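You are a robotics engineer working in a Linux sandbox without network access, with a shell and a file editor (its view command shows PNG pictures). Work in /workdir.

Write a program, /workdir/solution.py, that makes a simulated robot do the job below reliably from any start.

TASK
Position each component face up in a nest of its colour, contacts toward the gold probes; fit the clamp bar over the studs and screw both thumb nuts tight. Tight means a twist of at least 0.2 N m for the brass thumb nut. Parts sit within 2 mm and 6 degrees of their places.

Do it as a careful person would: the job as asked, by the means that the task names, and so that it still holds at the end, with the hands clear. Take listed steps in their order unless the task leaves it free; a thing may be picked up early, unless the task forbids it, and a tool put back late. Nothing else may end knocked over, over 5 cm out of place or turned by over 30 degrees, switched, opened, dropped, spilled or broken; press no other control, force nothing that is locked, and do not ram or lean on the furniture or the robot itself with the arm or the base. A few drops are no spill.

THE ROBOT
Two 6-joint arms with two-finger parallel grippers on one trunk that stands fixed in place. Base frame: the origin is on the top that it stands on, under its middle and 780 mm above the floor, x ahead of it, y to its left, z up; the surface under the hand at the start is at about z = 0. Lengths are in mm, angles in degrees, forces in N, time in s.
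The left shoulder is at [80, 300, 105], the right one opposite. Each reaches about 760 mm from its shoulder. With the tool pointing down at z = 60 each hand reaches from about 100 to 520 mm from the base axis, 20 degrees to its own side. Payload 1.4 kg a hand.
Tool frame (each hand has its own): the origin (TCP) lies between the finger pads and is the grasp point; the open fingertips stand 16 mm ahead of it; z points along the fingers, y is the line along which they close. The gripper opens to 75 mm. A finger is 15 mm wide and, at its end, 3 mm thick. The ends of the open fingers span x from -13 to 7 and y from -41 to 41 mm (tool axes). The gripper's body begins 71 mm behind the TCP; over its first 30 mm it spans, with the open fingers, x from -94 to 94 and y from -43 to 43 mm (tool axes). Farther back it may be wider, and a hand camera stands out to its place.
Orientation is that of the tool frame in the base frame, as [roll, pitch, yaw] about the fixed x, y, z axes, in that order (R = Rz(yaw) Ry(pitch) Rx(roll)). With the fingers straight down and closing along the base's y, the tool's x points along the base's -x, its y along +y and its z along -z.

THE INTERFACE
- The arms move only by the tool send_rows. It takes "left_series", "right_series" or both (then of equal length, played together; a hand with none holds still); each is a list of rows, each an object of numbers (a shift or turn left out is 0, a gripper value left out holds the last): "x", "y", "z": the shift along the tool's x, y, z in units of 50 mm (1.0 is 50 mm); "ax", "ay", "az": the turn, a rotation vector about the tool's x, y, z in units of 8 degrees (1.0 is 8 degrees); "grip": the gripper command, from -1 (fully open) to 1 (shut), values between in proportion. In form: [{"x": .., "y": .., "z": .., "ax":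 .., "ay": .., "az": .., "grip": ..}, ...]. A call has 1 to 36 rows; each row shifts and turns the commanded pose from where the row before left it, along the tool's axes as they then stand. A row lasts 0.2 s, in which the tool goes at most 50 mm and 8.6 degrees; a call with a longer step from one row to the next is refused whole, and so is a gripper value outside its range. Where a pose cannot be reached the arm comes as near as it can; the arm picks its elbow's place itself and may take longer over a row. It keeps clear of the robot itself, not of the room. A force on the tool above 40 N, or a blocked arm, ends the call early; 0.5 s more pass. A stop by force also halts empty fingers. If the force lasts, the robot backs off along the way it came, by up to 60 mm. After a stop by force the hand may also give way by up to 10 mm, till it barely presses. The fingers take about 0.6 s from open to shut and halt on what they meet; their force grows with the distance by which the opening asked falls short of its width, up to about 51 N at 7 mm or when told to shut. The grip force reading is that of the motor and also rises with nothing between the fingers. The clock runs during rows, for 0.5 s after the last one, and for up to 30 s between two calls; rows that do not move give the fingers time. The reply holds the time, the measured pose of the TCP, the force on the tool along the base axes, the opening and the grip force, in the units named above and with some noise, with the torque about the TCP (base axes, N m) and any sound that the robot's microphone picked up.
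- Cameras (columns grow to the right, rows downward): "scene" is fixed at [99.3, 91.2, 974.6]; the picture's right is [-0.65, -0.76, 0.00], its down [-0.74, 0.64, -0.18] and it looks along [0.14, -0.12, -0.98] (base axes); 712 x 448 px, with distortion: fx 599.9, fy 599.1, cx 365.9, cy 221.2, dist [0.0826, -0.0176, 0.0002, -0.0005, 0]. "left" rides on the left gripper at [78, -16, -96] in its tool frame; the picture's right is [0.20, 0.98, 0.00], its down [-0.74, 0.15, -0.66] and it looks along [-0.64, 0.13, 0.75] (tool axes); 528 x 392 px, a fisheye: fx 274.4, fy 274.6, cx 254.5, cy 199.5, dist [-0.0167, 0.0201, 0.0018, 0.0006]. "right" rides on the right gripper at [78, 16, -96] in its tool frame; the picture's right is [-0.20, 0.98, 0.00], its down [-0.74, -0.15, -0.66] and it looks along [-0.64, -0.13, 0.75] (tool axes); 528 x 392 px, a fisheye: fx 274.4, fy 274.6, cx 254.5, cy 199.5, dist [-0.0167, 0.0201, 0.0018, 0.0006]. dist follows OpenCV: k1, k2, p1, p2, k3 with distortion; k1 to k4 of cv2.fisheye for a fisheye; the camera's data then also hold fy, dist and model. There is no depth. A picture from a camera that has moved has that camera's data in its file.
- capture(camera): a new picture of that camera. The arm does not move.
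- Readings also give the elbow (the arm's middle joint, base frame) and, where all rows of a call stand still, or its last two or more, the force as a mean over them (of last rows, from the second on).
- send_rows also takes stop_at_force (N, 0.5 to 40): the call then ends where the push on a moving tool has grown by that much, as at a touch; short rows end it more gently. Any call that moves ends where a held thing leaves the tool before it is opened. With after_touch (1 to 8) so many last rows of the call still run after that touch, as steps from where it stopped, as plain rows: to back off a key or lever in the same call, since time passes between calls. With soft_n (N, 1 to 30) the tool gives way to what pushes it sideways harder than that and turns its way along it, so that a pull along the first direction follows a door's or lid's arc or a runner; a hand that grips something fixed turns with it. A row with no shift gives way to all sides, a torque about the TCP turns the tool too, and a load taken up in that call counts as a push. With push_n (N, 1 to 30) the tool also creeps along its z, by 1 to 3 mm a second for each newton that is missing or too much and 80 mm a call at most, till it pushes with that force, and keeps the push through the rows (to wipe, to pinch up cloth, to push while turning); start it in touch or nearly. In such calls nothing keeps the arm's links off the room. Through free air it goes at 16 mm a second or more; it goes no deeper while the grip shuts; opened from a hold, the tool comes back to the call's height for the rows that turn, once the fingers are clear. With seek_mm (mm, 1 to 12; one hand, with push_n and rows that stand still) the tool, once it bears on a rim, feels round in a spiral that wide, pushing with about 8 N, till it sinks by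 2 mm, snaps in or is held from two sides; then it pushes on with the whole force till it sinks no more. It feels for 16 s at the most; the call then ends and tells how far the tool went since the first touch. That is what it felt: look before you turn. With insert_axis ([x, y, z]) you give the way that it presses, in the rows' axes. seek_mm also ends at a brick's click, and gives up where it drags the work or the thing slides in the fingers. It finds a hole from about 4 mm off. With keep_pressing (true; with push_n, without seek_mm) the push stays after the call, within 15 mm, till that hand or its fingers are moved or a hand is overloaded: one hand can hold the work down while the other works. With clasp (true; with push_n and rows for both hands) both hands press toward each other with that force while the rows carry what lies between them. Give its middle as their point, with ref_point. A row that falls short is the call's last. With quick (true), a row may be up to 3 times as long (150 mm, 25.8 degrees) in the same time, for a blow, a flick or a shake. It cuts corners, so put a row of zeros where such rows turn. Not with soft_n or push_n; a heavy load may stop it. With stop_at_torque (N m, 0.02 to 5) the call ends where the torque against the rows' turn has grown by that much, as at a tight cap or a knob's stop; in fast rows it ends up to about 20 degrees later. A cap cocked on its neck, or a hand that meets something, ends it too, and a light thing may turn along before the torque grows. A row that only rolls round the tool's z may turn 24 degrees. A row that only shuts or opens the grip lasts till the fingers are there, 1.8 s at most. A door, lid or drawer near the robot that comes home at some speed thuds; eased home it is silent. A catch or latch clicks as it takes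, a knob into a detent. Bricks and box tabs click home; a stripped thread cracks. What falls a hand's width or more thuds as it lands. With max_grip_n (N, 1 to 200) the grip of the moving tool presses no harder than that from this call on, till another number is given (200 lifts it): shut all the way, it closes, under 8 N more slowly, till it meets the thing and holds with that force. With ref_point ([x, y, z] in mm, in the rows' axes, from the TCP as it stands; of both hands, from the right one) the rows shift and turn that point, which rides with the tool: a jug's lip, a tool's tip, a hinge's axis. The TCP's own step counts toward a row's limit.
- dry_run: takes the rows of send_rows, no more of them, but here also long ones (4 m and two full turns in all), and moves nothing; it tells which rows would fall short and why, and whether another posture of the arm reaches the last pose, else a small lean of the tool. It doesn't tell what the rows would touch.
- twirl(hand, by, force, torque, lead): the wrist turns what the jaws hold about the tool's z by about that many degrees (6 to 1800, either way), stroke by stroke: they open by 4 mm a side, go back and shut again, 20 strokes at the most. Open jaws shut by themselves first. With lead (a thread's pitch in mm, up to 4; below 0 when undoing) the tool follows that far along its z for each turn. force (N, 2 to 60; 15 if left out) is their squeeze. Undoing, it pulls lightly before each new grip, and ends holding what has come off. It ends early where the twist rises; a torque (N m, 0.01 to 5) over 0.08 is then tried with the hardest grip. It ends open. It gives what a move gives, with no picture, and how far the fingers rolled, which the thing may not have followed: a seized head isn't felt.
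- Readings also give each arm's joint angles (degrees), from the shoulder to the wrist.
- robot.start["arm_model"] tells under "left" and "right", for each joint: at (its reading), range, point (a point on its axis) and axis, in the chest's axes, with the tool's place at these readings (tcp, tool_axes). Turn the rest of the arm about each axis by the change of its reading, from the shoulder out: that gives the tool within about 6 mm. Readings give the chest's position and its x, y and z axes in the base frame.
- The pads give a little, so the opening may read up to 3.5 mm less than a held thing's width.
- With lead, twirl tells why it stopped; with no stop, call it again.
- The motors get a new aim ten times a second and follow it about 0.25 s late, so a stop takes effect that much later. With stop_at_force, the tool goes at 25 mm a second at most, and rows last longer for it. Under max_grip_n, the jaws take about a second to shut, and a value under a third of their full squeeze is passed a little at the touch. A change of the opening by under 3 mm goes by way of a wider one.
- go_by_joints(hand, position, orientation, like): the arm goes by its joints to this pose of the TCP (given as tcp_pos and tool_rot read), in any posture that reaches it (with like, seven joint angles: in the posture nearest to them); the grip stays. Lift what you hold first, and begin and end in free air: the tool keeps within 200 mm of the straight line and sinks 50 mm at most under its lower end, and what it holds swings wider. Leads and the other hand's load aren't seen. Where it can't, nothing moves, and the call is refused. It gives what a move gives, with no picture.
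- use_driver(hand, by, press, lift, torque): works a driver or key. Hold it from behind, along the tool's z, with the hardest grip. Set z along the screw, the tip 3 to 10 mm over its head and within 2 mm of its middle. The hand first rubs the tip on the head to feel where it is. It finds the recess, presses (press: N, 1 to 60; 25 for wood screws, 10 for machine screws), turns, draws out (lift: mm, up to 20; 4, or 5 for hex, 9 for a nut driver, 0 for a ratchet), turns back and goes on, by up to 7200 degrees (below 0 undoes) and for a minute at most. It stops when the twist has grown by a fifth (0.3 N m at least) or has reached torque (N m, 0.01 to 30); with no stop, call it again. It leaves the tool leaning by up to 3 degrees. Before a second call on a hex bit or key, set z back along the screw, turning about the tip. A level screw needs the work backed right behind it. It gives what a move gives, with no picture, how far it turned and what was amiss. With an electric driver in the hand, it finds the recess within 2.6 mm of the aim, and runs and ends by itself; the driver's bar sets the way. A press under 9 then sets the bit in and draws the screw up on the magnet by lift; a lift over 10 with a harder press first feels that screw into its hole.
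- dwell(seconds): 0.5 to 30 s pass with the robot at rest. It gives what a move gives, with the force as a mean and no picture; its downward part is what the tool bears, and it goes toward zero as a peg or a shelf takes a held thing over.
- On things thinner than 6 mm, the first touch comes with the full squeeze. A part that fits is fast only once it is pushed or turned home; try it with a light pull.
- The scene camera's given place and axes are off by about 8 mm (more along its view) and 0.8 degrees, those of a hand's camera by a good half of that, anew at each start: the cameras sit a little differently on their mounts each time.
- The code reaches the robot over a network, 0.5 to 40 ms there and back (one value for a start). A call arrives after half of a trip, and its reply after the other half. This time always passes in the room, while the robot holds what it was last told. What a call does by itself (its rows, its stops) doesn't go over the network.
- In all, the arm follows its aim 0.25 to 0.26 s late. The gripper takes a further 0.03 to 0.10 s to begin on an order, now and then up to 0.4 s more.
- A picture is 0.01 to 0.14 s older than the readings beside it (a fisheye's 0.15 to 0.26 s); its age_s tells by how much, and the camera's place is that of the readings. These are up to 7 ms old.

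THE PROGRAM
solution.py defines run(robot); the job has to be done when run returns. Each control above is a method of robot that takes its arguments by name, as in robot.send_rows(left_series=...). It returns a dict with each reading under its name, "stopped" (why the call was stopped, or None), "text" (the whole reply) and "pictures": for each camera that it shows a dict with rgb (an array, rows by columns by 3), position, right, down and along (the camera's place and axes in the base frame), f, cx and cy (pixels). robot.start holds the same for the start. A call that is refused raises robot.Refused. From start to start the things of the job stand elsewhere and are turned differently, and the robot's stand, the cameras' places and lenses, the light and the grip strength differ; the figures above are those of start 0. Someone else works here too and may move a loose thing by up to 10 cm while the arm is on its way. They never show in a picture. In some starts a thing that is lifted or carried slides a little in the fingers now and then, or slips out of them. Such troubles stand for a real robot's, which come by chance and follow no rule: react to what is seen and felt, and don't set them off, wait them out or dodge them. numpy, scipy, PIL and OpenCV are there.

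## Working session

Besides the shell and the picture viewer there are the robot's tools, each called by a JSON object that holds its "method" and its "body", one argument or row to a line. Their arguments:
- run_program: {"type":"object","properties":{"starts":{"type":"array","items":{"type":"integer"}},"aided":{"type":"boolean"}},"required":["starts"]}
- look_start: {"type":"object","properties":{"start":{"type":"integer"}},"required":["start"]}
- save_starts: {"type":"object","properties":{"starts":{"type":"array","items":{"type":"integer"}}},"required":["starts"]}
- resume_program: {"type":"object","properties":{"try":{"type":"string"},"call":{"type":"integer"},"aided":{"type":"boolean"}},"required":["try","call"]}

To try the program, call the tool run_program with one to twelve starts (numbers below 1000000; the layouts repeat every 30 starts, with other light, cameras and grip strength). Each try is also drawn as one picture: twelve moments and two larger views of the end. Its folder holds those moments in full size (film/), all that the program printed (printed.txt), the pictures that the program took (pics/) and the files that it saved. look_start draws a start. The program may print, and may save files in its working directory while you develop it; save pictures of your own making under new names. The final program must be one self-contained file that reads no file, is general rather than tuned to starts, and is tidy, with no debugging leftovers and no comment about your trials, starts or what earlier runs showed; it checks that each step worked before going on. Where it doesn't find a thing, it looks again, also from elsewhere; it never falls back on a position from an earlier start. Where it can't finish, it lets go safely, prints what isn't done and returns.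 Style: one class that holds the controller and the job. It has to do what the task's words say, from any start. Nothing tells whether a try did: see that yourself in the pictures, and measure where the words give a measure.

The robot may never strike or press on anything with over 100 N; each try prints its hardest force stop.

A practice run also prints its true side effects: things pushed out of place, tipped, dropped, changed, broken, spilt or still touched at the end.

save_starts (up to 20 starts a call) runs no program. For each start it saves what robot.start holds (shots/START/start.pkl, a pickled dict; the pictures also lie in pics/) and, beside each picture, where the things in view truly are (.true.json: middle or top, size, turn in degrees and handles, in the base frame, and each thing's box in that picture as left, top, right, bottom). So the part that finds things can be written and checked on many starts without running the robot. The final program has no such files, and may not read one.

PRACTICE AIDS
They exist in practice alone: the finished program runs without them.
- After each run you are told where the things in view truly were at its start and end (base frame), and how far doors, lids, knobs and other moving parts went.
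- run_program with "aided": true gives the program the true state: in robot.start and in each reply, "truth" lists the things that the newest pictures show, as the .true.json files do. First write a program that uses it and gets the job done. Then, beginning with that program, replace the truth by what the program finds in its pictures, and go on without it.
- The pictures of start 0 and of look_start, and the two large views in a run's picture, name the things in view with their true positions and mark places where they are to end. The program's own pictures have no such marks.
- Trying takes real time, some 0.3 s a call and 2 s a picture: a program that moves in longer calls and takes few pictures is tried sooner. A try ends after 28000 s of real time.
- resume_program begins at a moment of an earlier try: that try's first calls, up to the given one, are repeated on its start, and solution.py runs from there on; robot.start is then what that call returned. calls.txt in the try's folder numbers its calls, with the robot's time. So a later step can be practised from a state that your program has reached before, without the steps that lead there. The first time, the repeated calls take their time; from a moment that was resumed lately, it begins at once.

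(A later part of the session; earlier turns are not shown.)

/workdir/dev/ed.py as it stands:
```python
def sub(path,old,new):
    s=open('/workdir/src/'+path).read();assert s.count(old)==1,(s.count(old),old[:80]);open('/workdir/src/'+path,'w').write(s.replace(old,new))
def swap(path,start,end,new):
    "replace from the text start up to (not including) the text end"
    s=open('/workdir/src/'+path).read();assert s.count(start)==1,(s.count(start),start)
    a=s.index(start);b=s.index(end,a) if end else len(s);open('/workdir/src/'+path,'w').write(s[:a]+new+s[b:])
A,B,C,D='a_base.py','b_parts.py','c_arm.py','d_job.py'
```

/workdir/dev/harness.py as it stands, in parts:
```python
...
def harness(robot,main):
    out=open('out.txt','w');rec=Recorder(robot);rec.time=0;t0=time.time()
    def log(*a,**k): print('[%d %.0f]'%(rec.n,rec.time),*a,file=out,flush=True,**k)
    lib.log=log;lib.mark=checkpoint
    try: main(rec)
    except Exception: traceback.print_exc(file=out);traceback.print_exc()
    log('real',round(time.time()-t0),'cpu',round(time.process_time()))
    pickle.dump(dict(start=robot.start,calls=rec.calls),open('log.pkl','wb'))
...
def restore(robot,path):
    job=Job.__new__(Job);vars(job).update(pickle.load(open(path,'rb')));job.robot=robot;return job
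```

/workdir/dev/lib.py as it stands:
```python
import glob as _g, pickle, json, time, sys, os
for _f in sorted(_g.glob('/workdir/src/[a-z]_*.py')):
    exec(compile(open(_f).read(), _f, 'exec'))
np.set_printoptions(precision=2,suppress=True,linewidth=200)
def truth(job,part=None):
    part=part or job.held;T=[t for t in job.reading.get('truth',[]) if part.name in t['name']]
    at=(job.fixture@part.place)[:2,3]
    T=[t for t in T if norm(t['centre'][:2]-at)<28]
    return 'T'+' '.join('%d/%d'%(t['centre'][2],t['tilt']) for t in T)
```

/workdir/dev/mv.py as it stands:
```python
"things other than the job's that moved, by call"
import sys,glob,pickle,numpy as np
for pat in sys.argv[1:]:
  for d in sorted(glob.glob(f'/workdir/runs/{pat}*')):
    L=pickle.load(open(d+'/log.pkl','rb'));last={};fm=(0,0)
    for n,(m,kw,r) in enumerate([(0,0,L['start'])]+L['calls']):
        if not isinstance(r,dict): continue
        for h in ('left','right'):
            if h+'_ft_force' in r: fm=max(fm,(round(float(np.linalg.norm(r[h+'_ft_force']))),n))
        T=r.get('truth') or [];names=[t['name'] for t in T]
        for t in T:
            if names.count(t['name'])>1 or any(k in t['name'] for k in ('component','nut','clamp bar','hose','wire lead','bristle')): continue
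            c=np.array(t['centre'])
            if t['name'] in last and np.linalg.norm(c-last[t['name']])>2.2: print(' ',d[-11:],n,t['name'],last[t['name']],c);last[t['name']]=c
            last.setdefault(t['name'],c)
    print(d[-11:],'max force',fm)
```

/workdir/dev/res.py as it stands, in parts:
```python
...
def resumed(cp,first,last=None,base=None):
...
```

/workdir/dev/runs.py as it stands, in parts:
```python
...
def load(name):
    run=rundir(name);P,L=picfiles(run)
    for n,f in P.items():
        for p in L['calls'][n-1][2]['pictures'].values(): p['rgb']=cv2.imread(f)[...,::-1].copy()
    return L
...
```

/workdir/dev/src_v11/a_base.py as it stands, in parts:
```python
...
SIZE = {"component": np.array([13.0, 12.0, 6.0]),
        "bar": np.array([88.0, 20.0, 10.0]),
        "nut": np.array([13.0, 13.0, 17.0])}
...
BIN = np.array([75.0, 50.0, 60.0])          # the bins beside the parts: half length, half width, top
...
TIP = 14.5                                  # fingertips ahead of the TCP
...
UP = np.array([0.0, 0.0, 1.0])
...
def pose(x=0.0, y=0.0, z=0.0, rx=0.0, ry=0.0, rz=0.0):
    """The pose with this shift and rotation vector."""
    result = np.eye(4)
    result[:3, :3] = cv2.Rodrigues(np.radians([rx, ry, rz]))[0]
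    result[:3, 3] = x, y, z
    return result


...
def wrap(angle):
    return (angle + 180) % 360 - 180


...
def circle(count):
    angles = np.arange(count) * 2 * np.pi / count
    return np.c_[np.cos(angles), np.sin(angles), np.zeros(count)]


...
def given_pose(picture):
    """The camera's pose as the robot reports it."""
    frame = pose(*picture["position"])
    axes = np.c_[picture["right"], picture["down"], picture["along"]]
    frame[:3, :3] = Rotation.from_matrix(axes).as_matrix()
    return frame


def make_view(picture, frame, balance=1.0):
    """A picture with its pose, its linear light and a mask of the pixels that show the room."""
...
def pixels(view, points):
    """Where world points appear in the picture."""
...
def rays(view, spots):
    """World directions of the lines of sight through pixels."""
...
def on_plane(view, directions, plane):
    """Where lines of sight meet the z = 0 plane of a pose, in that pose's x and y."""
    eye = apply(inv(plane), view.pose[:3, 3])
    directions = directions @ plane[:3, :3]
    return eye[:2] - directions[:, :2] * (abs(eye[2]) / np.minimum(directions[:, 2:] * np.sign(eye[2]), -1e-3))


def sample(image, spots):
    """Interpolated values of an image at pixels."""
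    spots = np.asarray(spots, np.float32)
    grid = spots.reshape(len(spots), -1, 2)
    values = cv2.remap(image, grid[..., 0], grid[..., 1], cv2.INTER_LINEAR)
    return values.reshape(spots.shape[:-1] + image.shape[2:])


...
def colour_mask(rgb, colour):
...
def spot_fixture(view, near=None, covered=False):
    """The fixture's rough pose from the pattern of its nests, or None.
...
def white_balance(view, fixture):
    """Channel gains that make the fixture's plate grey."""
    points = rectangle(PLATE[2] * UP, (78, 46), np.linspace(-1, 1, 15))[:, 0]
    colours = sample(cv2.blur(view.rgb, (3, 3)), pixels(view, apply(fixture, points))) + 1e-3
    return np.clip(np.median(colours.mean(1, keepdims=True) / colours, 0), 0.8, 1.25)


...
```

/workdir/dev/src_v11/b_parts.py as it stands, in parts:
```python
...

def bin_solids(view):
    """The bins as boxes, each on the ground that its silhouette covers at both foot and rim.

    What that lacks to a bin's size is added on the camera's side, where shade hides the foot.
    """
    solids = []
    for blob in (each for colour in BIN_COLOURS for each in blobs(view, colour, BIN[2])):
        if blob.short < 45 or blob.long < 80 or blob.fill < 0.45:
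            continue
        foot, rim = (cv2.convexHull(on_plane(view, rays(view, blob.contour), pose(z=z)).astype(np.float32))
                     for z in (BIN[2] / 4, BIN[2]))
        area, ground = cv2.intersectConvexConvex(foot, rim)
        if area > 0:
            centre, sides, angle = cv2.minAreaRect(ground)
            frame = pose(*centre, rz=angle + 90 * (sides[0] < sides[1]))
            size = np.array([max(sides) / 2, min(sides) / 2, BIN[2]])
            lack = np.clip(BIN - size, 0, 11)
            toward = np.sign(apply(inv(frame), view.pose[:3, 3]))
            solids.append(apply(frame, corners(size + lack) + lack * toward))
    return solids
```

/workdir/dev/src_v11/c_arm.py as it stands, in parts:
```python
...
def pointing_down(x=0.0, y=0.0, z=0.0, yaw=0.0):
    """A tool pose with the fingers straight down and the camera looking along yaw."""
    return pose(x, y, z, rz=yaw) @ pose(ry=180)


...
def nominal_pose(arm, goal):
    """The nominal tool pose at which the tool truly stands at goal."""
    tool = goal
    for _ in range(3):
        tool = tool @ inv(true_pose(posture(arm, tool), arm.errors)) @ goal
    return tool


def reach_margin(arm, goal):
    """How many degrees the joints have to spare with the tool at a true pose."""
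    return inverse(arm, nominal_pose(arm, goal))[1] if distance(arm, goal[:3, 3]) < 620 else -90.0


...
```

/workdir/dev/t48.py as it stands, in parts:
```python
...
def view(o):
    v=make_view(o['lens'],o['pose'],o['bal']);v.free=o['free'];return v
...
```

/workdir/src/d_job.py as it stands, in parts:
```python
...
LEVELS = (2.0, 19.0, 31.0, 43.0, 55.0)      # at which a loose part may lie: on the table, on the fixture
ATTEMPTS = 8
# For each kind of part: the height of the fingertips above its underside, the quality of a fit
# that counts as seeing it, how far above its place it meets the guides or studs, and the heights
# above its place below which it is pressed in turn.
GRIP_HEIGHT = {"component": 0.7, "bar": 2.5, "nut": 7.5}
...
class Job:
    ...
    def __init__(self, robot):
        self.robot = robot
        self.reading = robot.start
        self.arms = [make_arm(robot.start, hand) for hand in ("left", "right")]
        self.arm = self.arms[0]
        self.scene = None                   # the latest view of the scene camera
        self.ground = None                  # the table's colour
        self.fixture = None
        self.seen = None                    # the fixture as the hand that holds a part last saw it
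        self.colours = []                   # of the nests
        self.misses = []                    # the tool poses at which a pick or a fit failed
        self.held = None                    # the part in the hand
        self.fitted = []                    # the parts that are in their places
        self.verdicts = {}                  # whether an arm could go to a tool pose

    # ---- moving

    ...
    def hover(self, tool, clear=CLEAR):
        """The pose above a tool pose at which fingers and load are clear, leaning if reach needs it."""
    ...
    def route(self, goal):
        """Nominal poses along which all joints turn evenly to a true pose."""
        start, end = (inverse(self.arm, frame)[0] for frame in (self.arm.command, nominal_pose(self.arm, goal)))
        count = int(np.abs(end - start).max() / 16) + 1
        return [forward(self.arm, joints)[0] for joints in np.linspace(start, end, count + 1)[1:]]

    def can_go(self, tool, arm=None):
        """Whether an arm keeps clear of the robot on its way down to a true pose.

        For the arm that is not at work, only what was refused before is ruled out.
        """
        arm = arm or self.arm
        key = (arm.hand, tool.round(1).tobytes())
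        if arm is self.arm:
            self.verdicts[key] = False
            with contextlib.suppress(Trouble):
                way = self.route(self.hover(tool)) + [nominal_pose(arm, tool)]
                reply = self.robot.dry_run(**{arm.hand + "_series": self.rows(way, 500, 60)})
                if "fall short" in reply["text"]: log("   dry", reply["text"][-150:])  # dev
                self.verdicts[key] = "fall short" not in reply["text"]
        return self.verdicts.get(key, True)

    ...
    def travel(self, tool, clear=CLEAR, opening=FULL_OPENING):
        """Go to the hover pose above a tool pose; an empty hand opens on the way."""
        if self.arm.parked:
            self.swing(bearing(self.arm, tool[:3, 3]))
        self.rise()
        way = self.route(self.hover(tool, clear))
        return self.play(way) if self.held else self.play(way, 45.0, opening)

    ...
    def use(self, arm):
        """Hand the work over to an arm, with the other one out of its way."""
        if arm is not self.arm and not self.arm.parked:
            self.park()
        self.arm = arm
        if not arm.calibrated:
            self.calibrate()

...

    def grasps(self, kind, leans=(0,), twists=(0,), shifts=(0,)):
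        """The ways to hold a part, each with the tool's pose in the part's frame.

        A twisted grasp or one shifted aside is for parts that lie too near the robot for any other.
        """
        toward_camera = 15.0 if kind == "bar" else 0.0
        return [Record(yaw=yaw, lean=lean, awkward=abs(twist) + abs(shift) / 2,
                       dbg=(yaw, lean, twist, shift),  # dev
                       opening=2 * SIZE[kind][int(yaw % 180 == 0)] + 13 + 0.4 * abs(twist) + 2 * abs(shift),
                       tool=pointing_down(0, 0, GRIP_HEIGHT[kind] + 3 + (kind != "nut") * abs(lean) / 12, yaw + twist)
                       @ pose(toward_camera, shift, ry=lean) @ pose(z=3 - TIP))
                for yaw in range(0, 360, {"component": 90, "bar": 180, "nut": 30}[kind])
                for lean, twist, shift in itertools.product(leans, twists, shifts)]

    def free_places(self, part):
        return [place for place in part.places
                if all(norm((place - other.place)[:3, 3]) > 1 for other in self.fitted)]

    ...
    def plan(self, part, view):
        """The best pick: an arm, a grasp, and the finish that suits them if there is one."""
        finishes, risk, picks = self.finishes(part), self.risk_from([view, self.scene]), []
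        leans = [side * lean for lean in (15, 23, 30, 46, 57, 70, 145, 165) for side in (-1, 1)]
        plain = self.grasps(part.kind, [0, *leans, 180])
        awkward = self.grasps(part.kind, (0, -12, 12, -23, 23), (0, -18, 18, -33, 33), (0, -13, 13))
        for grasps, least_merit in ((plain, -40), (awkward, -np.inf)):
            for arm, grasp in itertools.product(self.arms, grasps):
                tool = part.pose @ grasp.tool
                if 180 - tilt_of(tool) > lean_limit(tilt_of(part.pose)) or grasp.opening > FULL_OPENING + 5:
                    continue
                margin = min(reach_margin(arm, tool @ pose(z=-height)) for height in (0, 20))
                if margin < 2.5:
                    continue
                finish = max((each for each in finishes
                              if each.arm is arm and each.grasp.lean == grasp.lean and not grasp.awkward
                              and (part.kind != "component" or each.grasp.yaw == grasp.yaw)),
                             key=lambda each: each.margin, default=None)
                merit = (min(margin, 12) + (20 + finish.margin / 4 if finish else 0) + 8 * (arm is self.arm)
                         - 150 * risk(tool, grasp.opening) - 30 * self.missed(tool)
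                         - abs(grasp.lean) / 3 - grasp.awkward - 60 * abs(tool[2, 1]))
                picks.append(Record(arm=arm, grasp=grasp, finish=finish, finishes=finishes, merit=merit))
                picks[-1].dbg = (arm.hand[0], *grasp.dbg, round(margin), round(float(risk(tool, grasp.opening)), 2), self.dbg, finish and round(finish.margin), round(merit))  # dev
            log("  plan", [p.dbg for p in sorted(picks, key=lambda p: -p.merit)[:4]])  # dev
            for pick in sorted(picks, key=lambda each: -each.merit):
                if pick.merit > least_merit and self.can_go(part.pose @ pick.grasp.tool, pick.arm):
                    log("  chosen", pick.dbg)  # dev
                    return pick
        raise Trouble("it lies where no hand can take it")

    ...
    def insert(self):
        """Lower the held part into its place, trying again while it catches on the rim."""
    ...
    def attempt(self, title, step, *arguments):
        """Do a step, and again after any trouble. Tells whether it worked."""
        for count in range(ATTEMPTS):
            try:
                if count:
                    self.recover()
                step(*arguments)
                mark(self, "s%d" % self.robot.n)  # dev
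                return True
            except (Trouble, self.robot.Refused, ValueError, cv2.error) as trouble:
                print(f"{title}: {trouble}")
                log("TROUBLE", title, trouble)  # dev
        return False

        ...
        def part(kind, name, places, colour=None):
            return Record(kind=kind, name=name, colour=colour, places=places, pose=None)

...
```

```bash
cd /workdir; cat dev/res.py; ls runs/041_start21/*.pkl; grep CHECKPOINT runs/041_start21/out.txt | tr '\n' ' '; cat > solution.py <<'EOF'
import sys
sys.path.insert(0,'/workdir/dev')
from harness import *
def main(robot):
    job=restore(robot,'/workdir/runs/041_start21/cp_s237.pkl');job.reading=robot.start
    job.use(job.arms[0]);job.travel(pointing_down(250,300,60,0))
    def ok(tool):
        if reach_margin(job.arm,tool)<0: return False
        return job.can_go(tool)
    for lean,roll,z in ((0,0,0),(0,0,-6),(0,0,15),(-12,0,0),(12,0,0),(-23,0,0),(23,0,0),(0,8,0),(0,-8,0)):
        row=[]
        for yaw in range(-105,106,15):
            lo,hi=50,178
            for _ in range(6):
                d=(lo+hi)/2
                tool=pointing_down(80+d,300,z+3,yaw)@pose(rx=roll,ry=lean)@pose(z=3-TIP)
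                if ok(tool): hi=d
                else: lo=d
            row.append(int(hi))
        print(lean,roll,z,row)
    print(job.arm.errors)
def run(robot): harness(robot,main)
EOF
```

```text
import sys
sys.path.insert(0,'/workdir/dev')
from harness import *
def resumed(cp,first,last=None,base=None):
    def main(robot):
        class J(base or lib.Job):
            def steps(s):
                S=super().steps()
                # parts already fitted stand in for their like
                done=list(s.fitted)
                for st in S[:6]:
                    m=[p for p in done if p.name==st[2].name]
                    if m: vars(st[2]).update(vars(m[0]));s.fitted=[st[2] if p is m[0] else p for p in s.fitted];done=[p for p in done if p is not m[0]]
                return S[first:last]
        j=J.__new__(J);vars(j).update(pickle.load(open(cp,'rb')));j.robot=robot;j.reading=robot.start;j.scene=None
        for a in j.arms:
            j.reading=robot.go_by_joints(hand=a.hand,position=list(j.reading[a.hand+'_tcp_pos']),orientation=list(j.reading[a.hand+'_tool_rot']))
            a.command=lib.read_pose(robot.start,a.hand);a.parked=False
        j.run()
    return main
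runs/041_start21/cp_cal.pkl
runs/041_start21/cp_s104.pkl
runs/041_start21/cp_s1042.pkl
runs/041_start21/cp_s1216.pkl
runs/041_start21/cp_s1379.pkl
runs/041_start21/cp_s1384.pkl
runs/041_start21/cp_s155.pkl
runs/041_start21/cp_s237.pkl
runs/041_start21/cp_s5.pkl
runs/041_start21/cp_s798.pkl
runs/041_start21/cp_s908.pkl
runs/041_start21/cp_s961.pkl
runs/041_start21/cp_s968.pkl
runs/041_start21/log.pkl
[5 9] CHECKPOINT s5 [30 36] CHECKPOINT cal [61 80] CHECKPOINT cal [104 128] CHECKPOINT s104 [155 176] CHECKPOINT s155 [237 277] CHECKPOINT s237 [798 608] CHECKPOINT s798 [908 740] CHECKPOINT s908 [961 795] CHECKPOINT s961 [968 802] CHECKPOINT s968 [1042 902] CHECKPOINT s1042 [1216 1147] CHECKPOINT s1216 [1379 1405] CHECKPOINT s1379 [1384 1414] CHECKPOINT s1384 
```

{"method": "resume_program", "body": {
  "try": "041_start21",
  "call": 237,
  "aided": true
}}

```text
start 21: the program ran to its end; ended at 320 s after 807 calls; force stops 0; side effects: none; picture: runs/042_start21/film.png
truly, at the start (base frame, mm): test fixture middle [298.0, -135.0, 28.0], turned 74.0 degrees; red component middle [173.0, 93.0, 7.0], turned -1.0 degrees; blue component middle [183.0, 223.0, 7.0], turned 70.0 degrees; yellow component middle [254.0, 230.0, 7.0], turned -90.0 degrees; blue component middle [181.0, -57.0, 3.0], turned -51.0 degrees; yellow component middle [176.0, 290.0, 3.0], turned -46.0 degrees; red component middle [263.0, 79.0, 7.0], turned 177.0 degrees; clamp bar middle [340.0, 148.0, 9.0], turned -90.0 degrees; brass thumb nut middle [275.0, 124.0, 13.0], turned -76.0 degrees; brass thumb nut middle [311.0, 11.0, 9.0], turned 81.0 degrees; second near bristle tuft middle [414.0, -238.0, 115.0], turned to -0.0 degrees (shut 0.0, open 50.0);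 second near bristle tips middle [414.0, -238.0, 147.0], slid to -0.0 (shut 0.0, open 28.0); finished component middle [308.0, -375.0, 27.0], turned -89.0 degrees; parts scale tare button middle [464.0, 345.0, 19.0], slid to -0.0 (shut 0.0, open 2.0); good bin middle [310.0, 310.0, 30.0], turned -88.0 degrees; finished component middle [351.0, -375.0, 27.0], turned -90.0 degrees
truly, at the end (base frame, mm): test fixture middle [298.0, -135.0, 28.0], turned 74.0 degrees; red component middle [173.0, 93.0, 7.0], turned -1.0 degrees; blue component middle [265.0, -169.0, 29.0], turned 74.0 degrees; yellow component middle [254.0, 230.0, 7.0], turned -90.0 degrees; blue component middle [320.0, -141.0, 29.0], turned -106.0 degrees; yellow component middle [176.0, 290.0, 3.0], turned -46.0 degrees; red component middle [288.0, -89.0, 29.0], turned 74.0 degrees; clamp bar middle [340.0, 148.0, 9.0], turned -90.0 degrees; brass thumb nut middle [275.0, 124.0, 13.0], turned -76.0 degrees; brass thumb nut middle [311.0, 11.0, 9.0], turned 81.0 degrees; good bin middle [310.0, 310.0, 30.0], turned -88.0 degrees; reject bin middle [310.0, 440.0, 30.0], turned -90.0 degrees; parts mat middle [250.0, 148.0, 2.0], turned -90.0 degrees; finished component middle [265.0, -441.0, 10.0], turned -89.0 degrees; upper front blister tray middle [287.0, -441.0, 26.0], turned -90.0 degrees; hex key middle [175.0, -640.0, 3.0], turned -75.0 degrees
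truly, parts that move: second near bristle tuft turns from 0 (shut) to 50 (open) degrees: -0 at the start, -0 to -0 on the way, -0 at the end; second near bristle tips slides from 0 (shut) to 28 (open) mm: -0 at the start, -0 to -0 on the way, -0 at the end; parts scale tare button slides from 0 (shut) to 2 (open) mm: -0 at the start, -0 to -0 on the way, -0 at the end; first near bristle tuft turns from 0 (shut) to 50 (open) degrees: 0 at the start, 0 to 0 on the way, 0 at the end; first near bristle tips slides from 0 (shut) to 28 (open) mm: -0 at the start, -0 to -0 on the way, -0 at the end; first left bristle tuft turns from 0 (shut) to 50 (open) degrees: 0 at the start, 0 to 0 on the way, 0 at the end; first left bristle tips slides from 0 (shut) to 28 (open) mm: -0 at the start, -0 to -0 on the way, -0 at the end
0 0 0 [116, 106, 108, 98, 112, 142, 150, 150, 126, 98, 82, 100, 112, 112, 118]
0 0 -6 [114, 104, 106, 96, 116, 142, 152, 152, 128, 100, 78, 96, 110, 110, 118]
0 0 15 [120, 110, 112, 104, 100, 138, 146, 146, 118, 76, 84, 102, 114, 114, 120]
-12 0 0 [118, 114, 112, 110, 108, 154, 176, 178, 150, 108, 98, 112, 116, 116, 118]
12 0 0 [112, 106, 98, 82, 110, 126, 128, 126, 104, 78, 60, 80, 102, 112, 116]
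-23 0 0 [174, 112, 114, 116, 108, 162, 178, 178, 166, 100, 110, 120, 118, 112, 152]
23 0 0 [114, 100, 82, 90, 104, 106, 108, 104, 88, 64, 56, 66, 84, 106, 114]
0 8 0 [106, 98, 100, 94, 92, 120, 144, 152, 144, 118, 80, 102, 120, 122, 130]
0 -8 0 [128, 114, 114, 100, 134, 156, 156, 142, 104, 64, 80, 94, 102, 102, 108]
[ 9.19  2.14 -0.9  -0.02  0.01 -0.04 -0.28  0.69 -0.34  1.9   0.02  1.27 -0.   -0.03  0.09  0.28  0.03  0.08 -0.72  0.32  0.45 -0.09  0.05 -0.03]
```

```bash
cd /workdir; cp dev/built_v11.py solution.py; W=170 dev/lg 041_start23 455 520 "cand\|SYNC\|settle\|plan" | head -50; python3 - <<'EOF'
L=[l.split() for l in open('/workdir/runs/040_start24/calls.txt')]
m={'send_rows':'r','dwell':'','capture':'C','dry_run':'d','go_by_joints':'J'}
for a in range(400,len(L),50):
    print(a,L[a][1],''.join(m[l[3]] for l in L[a:a+50]))
EOF
```

```text
[456 511]    in hand [ 1.7   0.32  1.92  0.21 -2.47 -0.09] 0.952 0.952 23.2
[456 511]    wide 0.81 0.81
[456 511]    fixture [-1.33 -0.76  0.98 -0.26  0.39 -0.08] 0.81 99
[456 511]     at [ 1.17 -0.1   0.39] [-0.7, 2.6, 2.0] T30/1
[463 519]    wide 0.76 0.76
[463 519]    fixture [-1.84 -0.16  1.07 -0.33  0.39 -0.23] 0.76 105
[463 519]   touch [ 0.84 -0.49] 6.89 1 [0.5, -1.3, 3.9] T29/0
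[467 522]    wide 0.85 0.85
[467 522]    fixture [-1.19 -1.95  1.34 -0.34  0.32 -0.01] 0.85 130
[467 522]   check red component [ 0.5   0.21 -0.27 -0.03  0.55 -0.32] 0.95 T29/0
[467 522] CHECKPOINT s467
[471 528]    fixture [-0.79 -2.26  1.75  0.14  0.18  0.23] 0.98 171
[471 528]   check red component [ 0.41 -0.43 -0.19 -2.48 -1.18  0.18] 0.96 T29/0
[471 528]    fixture [-0.79 -2.26  1.75  0.14  0.18  0.23] 0.98 171
[471 528]   check yellow component [ 0.21 -0.53 -0.05 -1.07 -0.22  0.02] 0.97 T29/0
[471 528]    fixture [-0.79 -2.26  1.75  0.14  0.18  0.23] 0.98 171
[471 528]   check yellow component [ 0.3   0.45 -0.44 -0.34 -2.3   0.77] 0.97 T29/0
[471 528]    fixture [-0.79 -2.26  1.75  0.14  0.18  0.23] 0.98 171
[471 528]   check blue component [ 0.27 -0.58 -0.37 -0.87 -1.45 -0.15] 0.97 T29/0
[471 528]    fixture [-0.79 -2.26  1.75  0.14  0.18  0.23] 0.98 171
[471 528]   check blue component [-0.85  0.73  0.6   0.34 -0.59  0.1 ] 0.93 T29/0
[471 528]    fixture [-0.79 -2.26  1.75  0.14  0.18  0.23] 0.98 171
[471 528]   check red component [-0.23  1.11  0.38 -0.69 -1.6   0.69] 0.95 T29/0
[471 528] CHECKPOINT s471
[471 528] FIT clamp bar
[471 528]   scene guesses [([352.0, 163.0], 1.0)]
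[474 533]   lookout [352.35 163.34   2.27] left
[475 533]   chosen ('r', 0, -12, 0, 13, 16, 0.14, (20, 0.64), None, -20)
[483 551]   pick 2 [351.44 167.63   2.96   0.38  -0.23  90.67] 0.98
[486 554]   pick 1 [353.05 166.14   2.56   0.48  -0.    90.42] 0.88
[489 556]   pick 1 [352.95 165.56   3.21   0.41  -0.24  90.44] 0.81
[494 561]   width 39.2 51.3
[496 564] TROUBLE fitting the clamp bar there is no room to put it down
[501 583] scene [203.34 -52.6    0.     0.     0.    87.67]
[501 583] bins [(array([195., 197.]), array([383., 360.]))]
[502 583]   spot [265. 165.   0.   0.   0.   0.]
[506 594]   blocked 0.0
[507 596]   lower [ 0.44 -2.89  6.58] [1.6, 4.8, 0.3]
[508 598]   lower [-0.14 -2.21  5.01] [-0.5, -2.2, 0.8]
[510 600] FIT clamp bar
[518 616]   lookout [264.86 162.59   5.02] left
[520 616]   chosen ('l', 0, 0, 0, 0, 35, 0.11, (3, 0.0), 15, 28)
400 467.2 rCrrCrCddddJrCrCrCrrrrJrCrCrCrrrCrrrrCr
450 517.3 JrCddddddddddddddddddrCrCrCrrrJrCrrCrCrCrr
500 558.0 rCrrCJdddddddddddddddddddddddddrrCrrrrCrCrrrr
550 597.6 CrrrrCrCrrrrCrCrrrrCrCrrrrCrCrCrCrCrC
600 673.9 rCrrrrCrrrrrrrrrrrrrrCrrrrCrrrrCrrrrCrrrrrJr
650 736.0 rCdddddddddddddddddddddddddrrrCrrrrCrrrrCrrrrC
700 787.9 rrrrCrrrrCrrrrCrrrrCrrrrrrrrrrrrrrrrCrJrCddd
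750 865.0 dddddddrCrCrCrrrJrCrrCrCrCrrrCrrCdddddddd
800 903.0 dddddddddddddddddrrCrrrrCrrrrCrrrrCrrrrCrrrr
850 982.9 CrrrrCrrrrCrrrrCrrrrCrrrrCrrrrCrrrrrrrrrrrrJ
900 1095.8 CrJrrC
```

```bash
cd /workdir; grep -E "yaws|twist|STOP|FIT|gap" runs/041_start24/out.txt | tail -n 75 | cut -c1-140 | awk '/gap/ {printf "%s ", $4; next} {print ""; print}' | grep -v '^$' | tail -n 16
```

```text
[344 388] FIT red component
[403 449] FIT clamp bar
[444 490] FIT thumb nut
6.27 
[529 537]   yaws left [ 96. -48.]
6.5 5.92 5.52 5.05 4.57 4.25 3.77 3.33 3.1 2.71 2.32 1.76 1.51 1.15 0.67 0.3 
[626 747] STOP stopped in row 7 (left hand): the torque grew by the amount asked; the commanded pose is now the measured one []
[634 755]   twist [0.0, 0.13, 0.22, 0.27, 0.29, 0.36, 0.39, 0.45, 0.51]
0.25 
[638 758] FIT thumb nut
5.91 
[716 809]   yaws left [ 96. -96.]
6.03 5.16 5.0 4.49 4.13 3.44 3.1 2.4 1.98 1.68 0.87 0.25 
[790 993] STOP stopped in row 11 (left hand): the torque grew by the amount asked; the commanded pose is now the measured one []
[804 1007]   twist [0.0, 0.14, 0.22, 0.26, 0.25, 0.33, 0.34, 0.38, 0.4, 0.36, 0.26, 0.26, 0.36, 0.46, 0.52]
0.37 
```

```bash
cd /workdir/dev; ls ../runs/041_start23/pics | grep scene; cat > t_bin.py <<'EOF'
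from lib import *
import glob
from PIL import Image
def scene(run,k=0):
    L=pickle.load(open(f'/workdir/runs/{run}/log.pkl','rb'))
    P=[c[2]['pictures']['scene'] for c in L['calls'] if c[0]=='capture' and c[1]['camera']=='scene']
    F=[f for f in sorted(glob.glob(f'/workdir/runs/{run}/pics/*scene.png'))][-len(P):]
    p=dict(P[k]);p['rgb']=np.array(Image.open(F[k]).convert('RGB'))
    v=make_view(p,given_pose(p));fx=spot_fixture(v)
    if fx is None: return None
    return make_view(p,v.pose,white_balance(v,fx))
if __name__=='__main__':
    v=scene('041_start23');im=(v.rgb.clip(0,1)*255).astype(np.uint8);m=im.copy();m[colour_mask(v.rgb,'green')>0]=(255,0,255)
    for s in bin_solids(v):
        cv2.polylines(m,[cv2.convexHull(pixels(v,s).astype(np.int32))],True,(255,255,0),1)
    Image.fromarray(np.hstack([im,m])).save('v.png')
    for d in sorted(glob.glob('/workdir/runs/0[34]*/log.pkl')):
        r=d.split('/')[3]
        try: v=scene(r)
        except Exception as e: continue
        if v is None: continue
        print(r,[np.r_[s.min(0)[:2],np.ptp(s,axis=0)[:2]].round().astype(int).tolist() for s in bin_solids(v)])
EOF
python3 t_bin.py
```

```text
000_scene.json
000_scene.png
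006_scene.json
006_scene.png
396_scene.json
396_scene.png
547_scene.json
547_scene.png
940_scene.json
940_scene.png
030_start0 [[247, 244, 155, 109], [246, 379, 157, 101]]
030_start1 [[295, 287, 157, 101], [294, 412, 163, 108]]
030_start4 [[292, 308, 157, 107], [290, 438, 164, 103]]
030_start7 [[215, 235, 153, 105], [216, 364, 152, 101]]
030_start8 [[224, 248, 159, 107], [223, 382, 162, 100], [443, -946, 88, 44]]
030_start9 [[240, 278, 154, 107], [237, 411, 159, 103]]
031_start1 [[295, 287, 157, 101], [294, 412, 163, 108]]
031_start10 [[231, 496, 153, 105], [226, 626, 163, 108]]
031_start3 [[248, 471, 153, 105], [243, 603, 160, 109]]
031_start5 [[292, 461, 152, 103], [291, 589, 156, 103]]
031_start6 [[277, 359, 158, 110], [272, 489, 171, 116]]
031_start7 [[215, 235, 153, 105], [216, 364, 152, 101]]
033_start11 [[283, 309, 152, 103], [283, 441, 154, 101]]
033_start13 [[296, 513, 153, 106], [295, 646, 158, 105]]
033_start14 [[261, 509, 161, 105], [261, 640, 164, 101]]
033_start16 [[281, 350, 154, 106], [282, 458, 161, 77]]
033_start17 [[305, 331, 153, 106], [273, 459, 155, 116]]
033_start19 [[290, 411, 152, 104], [287, 543, 161, 106]]
034_start32 [[277, 482, 157, 101], [271, 612, 168, 109]]
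034_start34 [[305, 314, 154, 108], [277, 399, 101, 91]]
034_start38 [[223, 257, 157, 107], [220, 392, 162, 101]]
034_start39 [[243, 252, 152, 103], [243, 381, 156, 104]]
034_start45 [[281, 320, 162, 107], [281, 458, 168, 102]]
034_start48 [[264, 344, 159, 108], [265, 476, 162, 101]]
037_start33 [[227, 478, 155, 108], [227, 613, 155, 102]]
037_start37 [[229, 261, 153, 106], [229, 392, 155, 101]]
037_start42 [[275, 408, 155, 104], [271, 538, 163, 104]]
037_start64 [[279, 304, 157, 108], [277, 417, 166, 96]]
038_start30 [[233, 259, 155, 108], [231, 390, 158, 100]]
038_start31 [[291, 292, 151, 102], [290, 422, 157, 101]]
038_start35 [[303, 443, 157, 112]]
038_start36 [[281, 362, 156, 106], [279, 493, 162, 102]]
038_start40 [[237, 517, 155, 111], [235, 652, 163, 104]]
038_start94 [[302, 344, 150, 105]]
039_start30 [[234, 259, 154, 106], [231, 390, 158, 100]]
039_start31 [[291, 292, 151, 102], [290, 421, 157, 101]]
039_start35 [[303, 443, 157, 112]]
039_start36 [[280, 361, 157, 107], [279, 493, 162, 102]]
039_start40 [[237, 517, 155, 111], [235, 652, 163, 104]]
039_start94 [[302, 344, 150, 105]]
041_start20 [[298, 313, 152, 105], [297, 442, 156, 103]]
041_start21 [[240, 258, 151, 102], [238, 388, 158, 105]]
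041_start23 [[196, 197, 187, 162]]
041_start24 [[231, 357, 157, 104], [230, 486, 164, 106]]
```

View /workdir/dev/v.png

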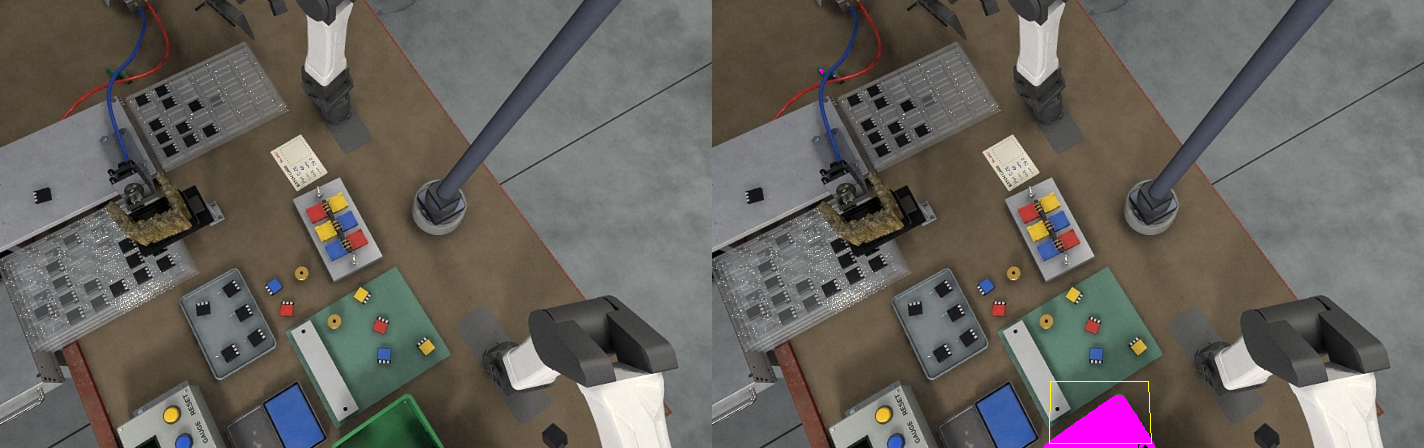

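```bash
cd /workdir/dev && cat > e1.py <<'EOF'
from ed import *
sub(B, '''def bin_solids(view):
''', '''def wall_angle(view, contour):
    """The yaw along and across which a bin's outline runs, where the picture's border does not cut it."""
    shown = sample(cv2.erode(view.free, np.ones((3, 3))), contour) > 0
    rim = on_plane(view, rays(view, contour), pose(z=BIN[2]))[shown] @ [1, 1j]
    steps = np.angle(rim[14:] - rim[:-14], deg=True)
    return min(range(90), key=lambda angle: np.abs(wrap(4 * (steps - angle))).clip(max=40).sum())


def bin_solids(view):
''')
sub(B, '''            centre, sides, angle = cv2.minAreaRect(ground)
            frame = pose(*centre, rz=angle + 90 * (sides[0] < sides[1]))
''', '''            frame = pose(rz=wall_angle(view, blob.contour))
            ground = ground[:, 0] @ frame[:2, :2]
            sides = np.ptp(ground, 0)
            frame = frame @ pose(*ground.min(0) + sides / 2, rz=90 * (sides[0] < sides[1]))
''')
sub(D, '''ATTEMPTS = 8
''', '''ATTEMPTS = 8
SLACKS = (6.0, 8.0, 3.0, 0.0)               # room that the tool must have around a pose, attempt by attempt
''')
sub(D, '''        self.verdicts = {}                  # whether an arm could go to a tool pose
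''', '''        self.verdicts = {}                  # whether an arm could go to a tool pose
        self.slack = SLACKS[0]
''')
sub(D, '''        """Whether an arm keeps clear of the robot on its way down to a true pose.
''', '''        """Whether an arm keeps clear of the robot on its way down to a true pose, and around it.
''')
sub(D, "key = (arm.hand, tool.round(1).tobytes())", "key = (arm.hand, self.slack, tool.round(1).tobytes())")
sub(D, '''                way = self.route(self.hover(tool)) + [nominal_pose(arm, tool)]
''', '''                around = [pose(*shift) @ tool for shift in self.slack * (circle(6) - UP / 2)]
                way = self.route(self.hover(tool)) + [nominal_pose(arm, frame) for frame in [tool] + around]
''')
swap(D, '''    def grasps(self, kind''', '''    def free_places''', '''    def grasps(self, kind, leans, twists=(0,), shifts=((0, 0),)):
        """The ways to hold a part, each with the tool's pose in the part's frame.

        A twisted grasp or one shifted off centre is for parts that lie too near the robot for any other.
        """
        toward_camera = 15.0 if kind == "bar" else 0.0
        return [Record(yaw=yaw, lean=lean, awkward=abs(twist) * (1 + abs(x) / 7) + abs(x) + abs(y) / 2,
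                       dbg=(yaw, lean, twist, x, y),  # dev
                       opening=2 * SIZE[kind][int(yaw % 180 == 0)] + 13 + 0.4 * abs(twist) + 2 * abs(y),
                       tool=pointing_down(0, 0, GRIP_HEIGHT[kind] + 3 + (kind != "nut") * abs(lean) / 12, yaw + twist)
                       @ pose(toward_camera + x, y, ry=lean) @ pose(z=3 - TIP))
                for yaw in range(0, 360, {"component": 90, "bar": 180, "nut": 30}[kind])
                for lean, twist, (x, y) in itertools.product(leans, twists, shifts)]

''')
sub(D, '''        awkward = self.grasps(part.kind, (0, -12, 12, -23, 23), (0, -18, 18, -33, 33), (0, -13, 13))
''', '''        awkward = self.grasps(part.kind, (0, -12, 12, -23, 23), (0, -9, 9, -18, 18, -33, 33),
                              ((0, 0), (0, -13), (0, 13), (-7, 0), (7, 0)))
''')
sub(D, '''        for count in range(ATTEMPTS):
            try:
''', '''        for count in range(ATTEMPTS):
            self.slack = SLACKS[count % len(SLACKS)]
            try:
''')
EOF
python3 e1.py; python3 t_bin.py | tail -n 32
```

```text
033_start11 [[282, 309, 153, 105], [284, 442, 153, 100]]
033_start13 [[297, 516, 150, 102], [295, 645, 158, 106]]
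033_start14 [[260, 507, 162, 109], [261, 642, 164, 100]]
033_start16 [[283, 352, 152, 103], [280, 469, 159, 73]]
033_start17 [[306, 331, 152, 105], [277, 460, 152, 112]]
033_start19 [[290, 410, 153, 105], [287, 543, 160, 105]]
034_start32 [[275, 479, 159, 105], [274, 615, 162, 100]]
034_start34 [[305, 314, 154, 108], [282, 428, 79, 62]]
034_start38 [[222, 256, 159, 109], [221, 393, 161, 100]]
034_start39 [[241, 252, 155, 108], [244, 383, 153, 100]]
034_start45 [[281, 321, 161, 106], [282, 458, 167, 100]]
034_start48 [[265, 344, 158, 105], [265, 475, 162, 103]]
037_start33 [[227, 478, 155, 108], [227, 613, 156, 103]]
037_start37 [[229, 262, 152, 104], [229, 391, 155, 103]]
037_start42 [[275, 408, 154, 103], [271, 538, 164, 106]]
037_start64 [[280, 304, 156, 108], [277, 418, 165, 95]]
038_start30 [[235, 259, 153, 106], [231, 390, 158, 100]]
038_start31 [[292, 292, 150, 101], [290, 420, 158, 103]]
038_start35 [[304, 443, 156, 111]]
038_start36 [[281, 362, 155, 105], [278, 493, 163, 103]]
038_start40 [[237, 515, 157, 113], [235, 652, 163, 104]]
038_start94 [[300, 342, 154, 110]]
039_start30 [[235, 259, 153, 106], [231, 390, 158, 100]]
039_start31 [[292, 292, 150, 101], [290, 420, 158, 103]]
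039_start35 [[304, 443, 156, 111]]
039_start36 [[281, 362, 155, 105], [278, 493, 163, 103]]
039_start40 [[237, 515, 157, 113], [235, 652, 163, 104]]
039_start94 [[300, 342, 154, 110]]
041_start20 [[297, 313, 153, 106], [296, 442, 158, 105]]
041_start21 [[240, 259, 150, 100], [240, 387, 156, 103]]
041_start23 [[230, 258, 153, 105]]
041_start24 [[230, 357, 159, 105], [230, 488, 163, 103]]
```

```bash
cd /workdir; grep CHECKPOINT runs/039_start40/out.txt | head -4; grep CHECKPOINT runs/041_start24/out.txt | tail -4; grep -E "FIT" runs/041_start21/out.txt | head -4; cat > solution.py <<'EOF'
import sys
sys.path.insert(0,'/workdir/dev')
from res import *
def run(robot):
    t=robot.start['time']
    if 270<t<285: a=('041_start21/cp_s237',3,4)
    elif t<30: a=('039_start40/cp_s5',0,1)
    else: a=('041_start24/cp_s444',8,9)
    harness(robot,resumed('/workdir/runs/%s.pkl'%a[0],*a[1:]))
EOF
```

```text
[5 9] CHECKPOINT s5
[31 36] CHECKPOINT cal
[224 128] CHECKPOINT s224
[278 186] CHECKPOINT s278
[444 490] CHECKPOINT s444
[638 758] CHECKPOINT s638
[808 1009] CHECKPOINT s808
[812 1017] CHECKPOINT s812
[5 9] FIT red component
[104 128] FIT blue component
[155 176] FIT blue component
[237 277] FIT yellow component
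```

{"method": "resume_program", "body": {
  "try": "041_start21",
  "call": 237,
  "aided": true
}}

```text
start 21: the program ran to its end; ended at 422 s after 198 calls; force stops 0; side effects: none; picture: runs/043_start21/film.png
truly, at the start (base frame, mm): test fixture middle [298.0, -135.0, 28.0], turned 74.0 degrees; red component middle [173.0, 93.0, 7.0], turned -1.0 degrees; blue component middle [183.0, 223.0, 7.0], turned 70.0 degrees; yellow component middle [254.0, 230.0, 7.0], turned -90.0 degrees; blue component middle [181.0, -57.0, 3.0], turned -51.0 degrees; yellow component middle [176.0, 290.0, 3.0], turned -46.0 degrees; red component middle [263.0, 79.0, 7.0], turned 177.0 degrees; clamp bar middle [340.0, 148.0, 9.0], turned -90.0 degrees; brass thumb nut middle [275.0, 124.0, 13.0], turned -76.0 degrees; brass thumb nut middle [311.0, 11.0, 9.0], turned 81.0 degrees; second near bristle tuft middle [414.0, -238.0, 115.0], turned to -0.0 degrees (shut 0.0, open 50.0); second near bristle tips middle [414.0, -238.0, 147.0], slid to -0.0 (shut 0.0, open 28.0); finished component middle [308.0, -375.0, 27.0], turned -89.0 degrees; parts scale tare button middle [464.0, 345.0, 19.0], slid to -0.0 (shut 0.0, open 2.0); good bin middle [310.0, 310.0, 30.0], turned -88.0 degrees; finished component middle [351.0, -375.0, 27.0], turned -90.0 degrees
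truly, at the end (base frame, mm): test fixture middle [298.0, -135.0, 28.0], turned 74.0 degrees; red component middle [173.0, 93.0, 7.0], turned -1.0 degrees; blue component middle [265.0, -169.0, 29.0], turned 74.0 degrees; yellow component middle [254.0, 230.0, 7.0], turned -90.0 degrees; blue component middle [320.0, -141.0, 29.0], turned -106.0 degrees; yellow component middle [276.0, -129.0, 29.0], turned 73.0 degrees; red component middle [288.0, -89.0, 29.0], turned 74.0 degrees; clamp bar middle [340.0, 148.0, 9.0], turned -90.0 degrees; brass thumb nut middle [275.0, 124.0, 13.0], turned -76.0 degrees; brass thumb nut middle [311.0, 11.0, 9.0], turned 81.0 degrees; finished component middle [265.0, -441.0, 10.0], turned -89.0 degrees; upper front blister tray middle [287.0, -441.0, 26.0], turned -90.0 degrees; hex key middle [175.0, -640.0, 3.0], turned -75.0 degrees; blister tray middle [287.0, -441.0, 9.0], turned -90.0 degrees; finished component middle [308.0, -441.0, 27.0], turned -88.0 degrees; reject bin middle [310.0, 440.0, 30.0], turned -90.0 degrees
truly, parts that move: second near bristle tuft turns from 0 (shut) to 50 (open) degrees: -0 at the start, -0 to -0 on the way, -0 at the end; second near bristle tips slides from 0 (shut) to 28 (open) mm: -0 at the start, -0 to -0 on the way, -0 at the end; parts scale tare button slides from 0 (shut) to 2 (open) mm: -0 at the start, -0 to -0 on the way, -0 at the end; first left bristle tips slides from 0 (shut) to 28 (open) mm: -0 at the start, -0 to -0 on the way, -0 at the end; second left bristle tips slides from 0 (shut) to 28 (open) mm: -0 at the start, -0 to -0 on the way, -0 at the end; first near bristle tuft turns from 0 (shut) to 50 (open) degrees: 0 at the start, 0 to 0 on the way, 0 at the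 end; first near bristle tips slides from 0 (shut) to 28 (open) mm: -0 at the start, -0 to -0 on the way, -0 at the end; first left bristle tuft turns from 0 (shut) to 50 (open) degrees: 0 at the start, 0 to 0 on the way, 0 at the end
Done.
```

{"method": "resume_program", "body": {
  "try": "039_start40",
  "call": 5,
  "aided": true
}}

```text
start 40: the program ran to its end; ended at 169 s after 348 calls; force stops 0; side effects: none; picture: runs/044_start40/film.png
truly, at the start (base frame, mm): test fixture middle [171.0, 144.0, 29.0], turned -82.0 degrees; red component middle [162.0, 338.0, 7.0], turned -66.0 degrees; blue component middle [273.0, 481.0, 7.0], turned -8.0 degrees; yellow component middle [188.0, 407.0, 7.0], turned 46.0 degrees; blue component middle [222.0, 340.0, 7.0], turned -102.0 degrees; yellow component middle [176.0, 530.0, 3.0], turned 137.0 degrees; red component middle [323.0, 262.0, 3.0], turned -170.0 degrees; clamp bar middle [340.0, 398.0, 9.0], turned -90.0 degrees; brass thumb nut middle [238.0, 383.0, 13.0], turned -86.0 degrees; brass thumb nut middle [215.0, 472.0, 13.0], turned 0.0 degrees; air hose middle [389.0, -283.0, 82.0]; finished component middle [394.0, -256.0, 27.0], turned -91.0 degrees; finished component middle [351.0, -257.0, 27.0], turned -90.0 degrees; terminal block middle [406.0, -343.0, 7.0], turned -82.0 degrees; finished component middle [351.0, -224.0, 27.0], turned -91.0 degrees; air hose middle [487.0, -312.0, 34.0]
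truly, at the end (base frame, mm): test fixture middle [171.0, 144.0, 29.0], turned -82.0 degrees; red component middle [199.0, 105.0, 30.0], turned -82.0 degrees; blue component middle [273.0, 481.0, 7.0], turned -8.0 degrees; yellow component middle [188.0, 407.0, 7.0], turned 46.0 degrees; blue component middle [222.0, 340.0, 7.0], turned -102.0 degrees; yellow component middle [176.0, 530.0, 3.0], turned 137.0 degrees; red component middle [323.0, 262.0, 3.0], turned -170.0 degrees; clamp bar middle [340.0, 398.0, 9.0], turned -90.0 degrees; brass thumb nut middle [238.0, 383.0, 13.0], turned -86.0 degrees; brass thumb nut middle [215.0, 472.0, 13.0], turned 0.0 degrees; pliers middle [167.0, -581.0, 8.0], turned -86.0 degrees; hex key middle [175.0, -390.0, 3.0], turned -75.0 degrees; parts mat middle [250.0, 398.0, 2.0], turned -90.0 degrees; pressure knob middle [300.0, -580.0, 112.0], turned to 200.0 degrees (shut 0.0, open 280.0); good bin middle [310.0, 560.0, 30.0], turned -88.0 degrees; rubber stamp middle [170.0, -765.0, 39.0], turned -90.0 degrees
truly, parts that move: pressure knob turns from 0 (shut) to 280 (open) degrees: 200 at the start, 200 to 200 on the way, 200 at the end; first near bristle tips slides from 0 (shut) to 28 (open) mm: -0 at the start, -0 to -0 on the way, -0 at the end; first near bristle tuft turns from 0 (shut) to 50 (open) degrees: 0 at the start, 0 to 0 on the way, 0 at the end; first left bristle tuft turns from 0 (shut) to 50 (open) degrees: 0 at the start, 0 to 0 on the way, 0 at the end; pressure needle turns from 0 (shut) to 270 (open) degrees: 135 at the start, 135 to 135 on the way, 135 at the end
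Done.
```

{"method": "resume_program", "body": {
  "try": "041_start24",
  "call": 444,
  "aided": true
}}

```text
start 24: the program ran to its end; ended at 785 s after 214 calls; force stops 0; side effects: none; picture: runs/045_start24/film.png
truly, at the start (base frame, mm): test fixture middle [185.0, 36.0, 28.0], turned -4.0 degrees; red component middle [321.0, 84.0, 3.0], turned -108.0 degrees; blue component middle [164.0, 132.0, 3.0], turned 175.0 degrees; yellow component middle [425.0, 200.0, 3.0], turned -24.0 degrees; blue component middle [214.0, 314.0, 7.0], turned 92.0 degrees; yellow component middle [188.0, 379.0, 3.0], turned 39.0 degrees; red component middle [220.0, 248.0, 7.0], turned 122.0 degrees; clamp bar middle [340.0, 248.0, 9.0], turned -90.0 degrees; brass thumb nut middle [277.0, 234.0, 13.0], turned 127.0 degrees; brass thumb nut middle [280.0, 180.0, 13.0], turned 91.0 degrees; finished component middle [394.0, -307.0, 27.0], turned -89.0 degrees; finished component middle [394.0, -274.0, 27.0], turned -90.0 degrees; finished component middle [394.0, -340.0, 27.0], turned -88.0 degrees; finished component middle [351.0, -308.0, 27.0], turned -89.0 degrees; finished component middle [351.0, -275.0, 27.0], turned -90.0 degrees; ink pad middle [460.0, 295.0, 8.0], turned -90.0 degrees
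truly, at the end (base frame, mm): test fixture middle [185.0, 36.0, 28.0], turned -4.0 degrees; red component middle [141.0, 16.0, 29.0], turned 176.0 degrees; blue component middle [183.0, 13.0, 29.0], turned 176.0 degrees; yellow component middle [225.0, 10.0, 29.0], turned 176.0 degrees; blue component middle [145.0, 61.0, 29.0], turned -4.0 degrees; yellow component middle [186.0, 58.0, 29.0], turned -4.0 degrees; red component middle [228.0, 55.0, 29.0], turned -4.0 degrees; clamp bar middle [184.0, 35.0, 38.0], turned 176.0 degrees; brass thumb nut middle [277.0, 234.0, 13.0], turned 127.0 degrees; brass thumb nut middle [109.0, 41.0, 51.0], turned -49.0 degrees; hex key middle [175.0, -540.0, 3.0], turned -75.0 degrees; reject bin middle [310.0, 540.0, 30.0], turned -90.0 degrees; finished component middle [265.0, -341.0, 10.0], turned -89.0 degrees; good bin middle [310.0, 410.0, 30.0], turned -88.0 degrees; upper front blister tray middle [287.0, -341.0, 26.0], turned -90.0 degrees; blister tray middle [287.0, -341.0, 9.0], turned -90.0 degrees
truly, parts that move: first near bristle tuft turns from 0 (shut) to 50 (open) degrees: 0 at the start, 0 to 0 on the way, 0 at the end; second near bristle tuft turns from 0 (shut) to 50 (open) degrees: -0 at the start, -0 to -0 on the way, -0 at the end; first near bristle tips slides from 0 (shut) to 28 (open) mm: -0 at the start, -0 to -0 on the way, -0 at the end; second near bristle tips slides from 0 (shut) to 28 (open) mm: -0 at the start, -0 to -0 on the way, -0 at the end; first left bristle tips slides from 0 (shut) to 28 (open) mm: -0 at the start, -0 to -0 on the way, -0 at the end
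Done.
```

```bash
cd /workdir; cp dev/built_v11.py solution.py; for r in 043 044 045; do python3 dev/mv.py $r; grep -hE "chosen|STOP|TROUBLE|width|settle|yaws|twist|real|lookout" runs/$r*/out.txt | cut -c1-150; done
```

```text
043_start21 max force (9, 133)
[12 293]   lookout [180.87 287.34   2.27] left
[119 293]   chosen ('l', 0, 0, -9, 7, 0, 25, 0.24, (1, 0.04), None, -42)
[130 336]    settle [-1.06 -0.46 -2.17  0.49 -0.48 -0.04]
[131 337]    settle [-0.9  -0.9  -2.11  0.38 -0.29  0.06]
[132 338]    settle [-0.67 -0.88 -1.82  0.38 -0.19 -0.04]
[134 340]   width 23.5 24.4
[147 356]   lookout [219.62   0.65  -0.73] left
[147 356]   chosen ('r', 180, 0, 0, 0, 0, 33, 0.0, (41, 0.02), 20, 37)
[162 379]    settle [0.58 0.3  0.42 0.15 0.08 0.07]
[163 381]   width 23.1 23.1
[198 422] real 148 cpu 37
044_start40 max force (7, 319)
[36 52]   lookout [166.64 343.96   2.14] left
[270 52]   chosen ('l', 270, 23, 18, 0, 13, 25, 0.12, (23, 0.04), None, -30)
[281 98]    settle [-0.4  -0.85  0.14 -0.1  -0.    0.12]
[282 101]   width 25.2 21.3
[295 117]   lookout [280.61 165.02   2.76] left
[300 117]   chosen ('l', 0, 0, 0, 0, 0, 37, 0.0, (38, 0.0), 20, 45)
[311 128]    settle [ 0.1   0.03  0.49  0.04 -0.06 -0.13]
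[312 130]   width 23.3 21.6
[348 168] real 195 cpu 46
045_start24 max force (8, 50)
[12 507]   lookout [279.68 176.71   1.62] left
[29 507]   chosen ('l', 300, 0, 0, 0, 0, 32, 0.03, (42, 0.01), 20, 40)
[41 522]    settle [ 0.41 -0.3  -0.58 -0.34 -0.03 -0.18]
[42 523]   width 24.4 59.2
[91 547]   yaws left [ 96. -40.]
[194 763] STOP stopped in row 5 (left hand): the torque grew by the amount asked; the commanded pose is now the measured one []
[206 774]   twist [0.0, 0.13, 0.21, 0.22, 0.27, 0.31, 0.31, 0.36, 0.25, 0.27, 0.27, 0.43, 0.48]
[214 785] real 281 cpu 19
```

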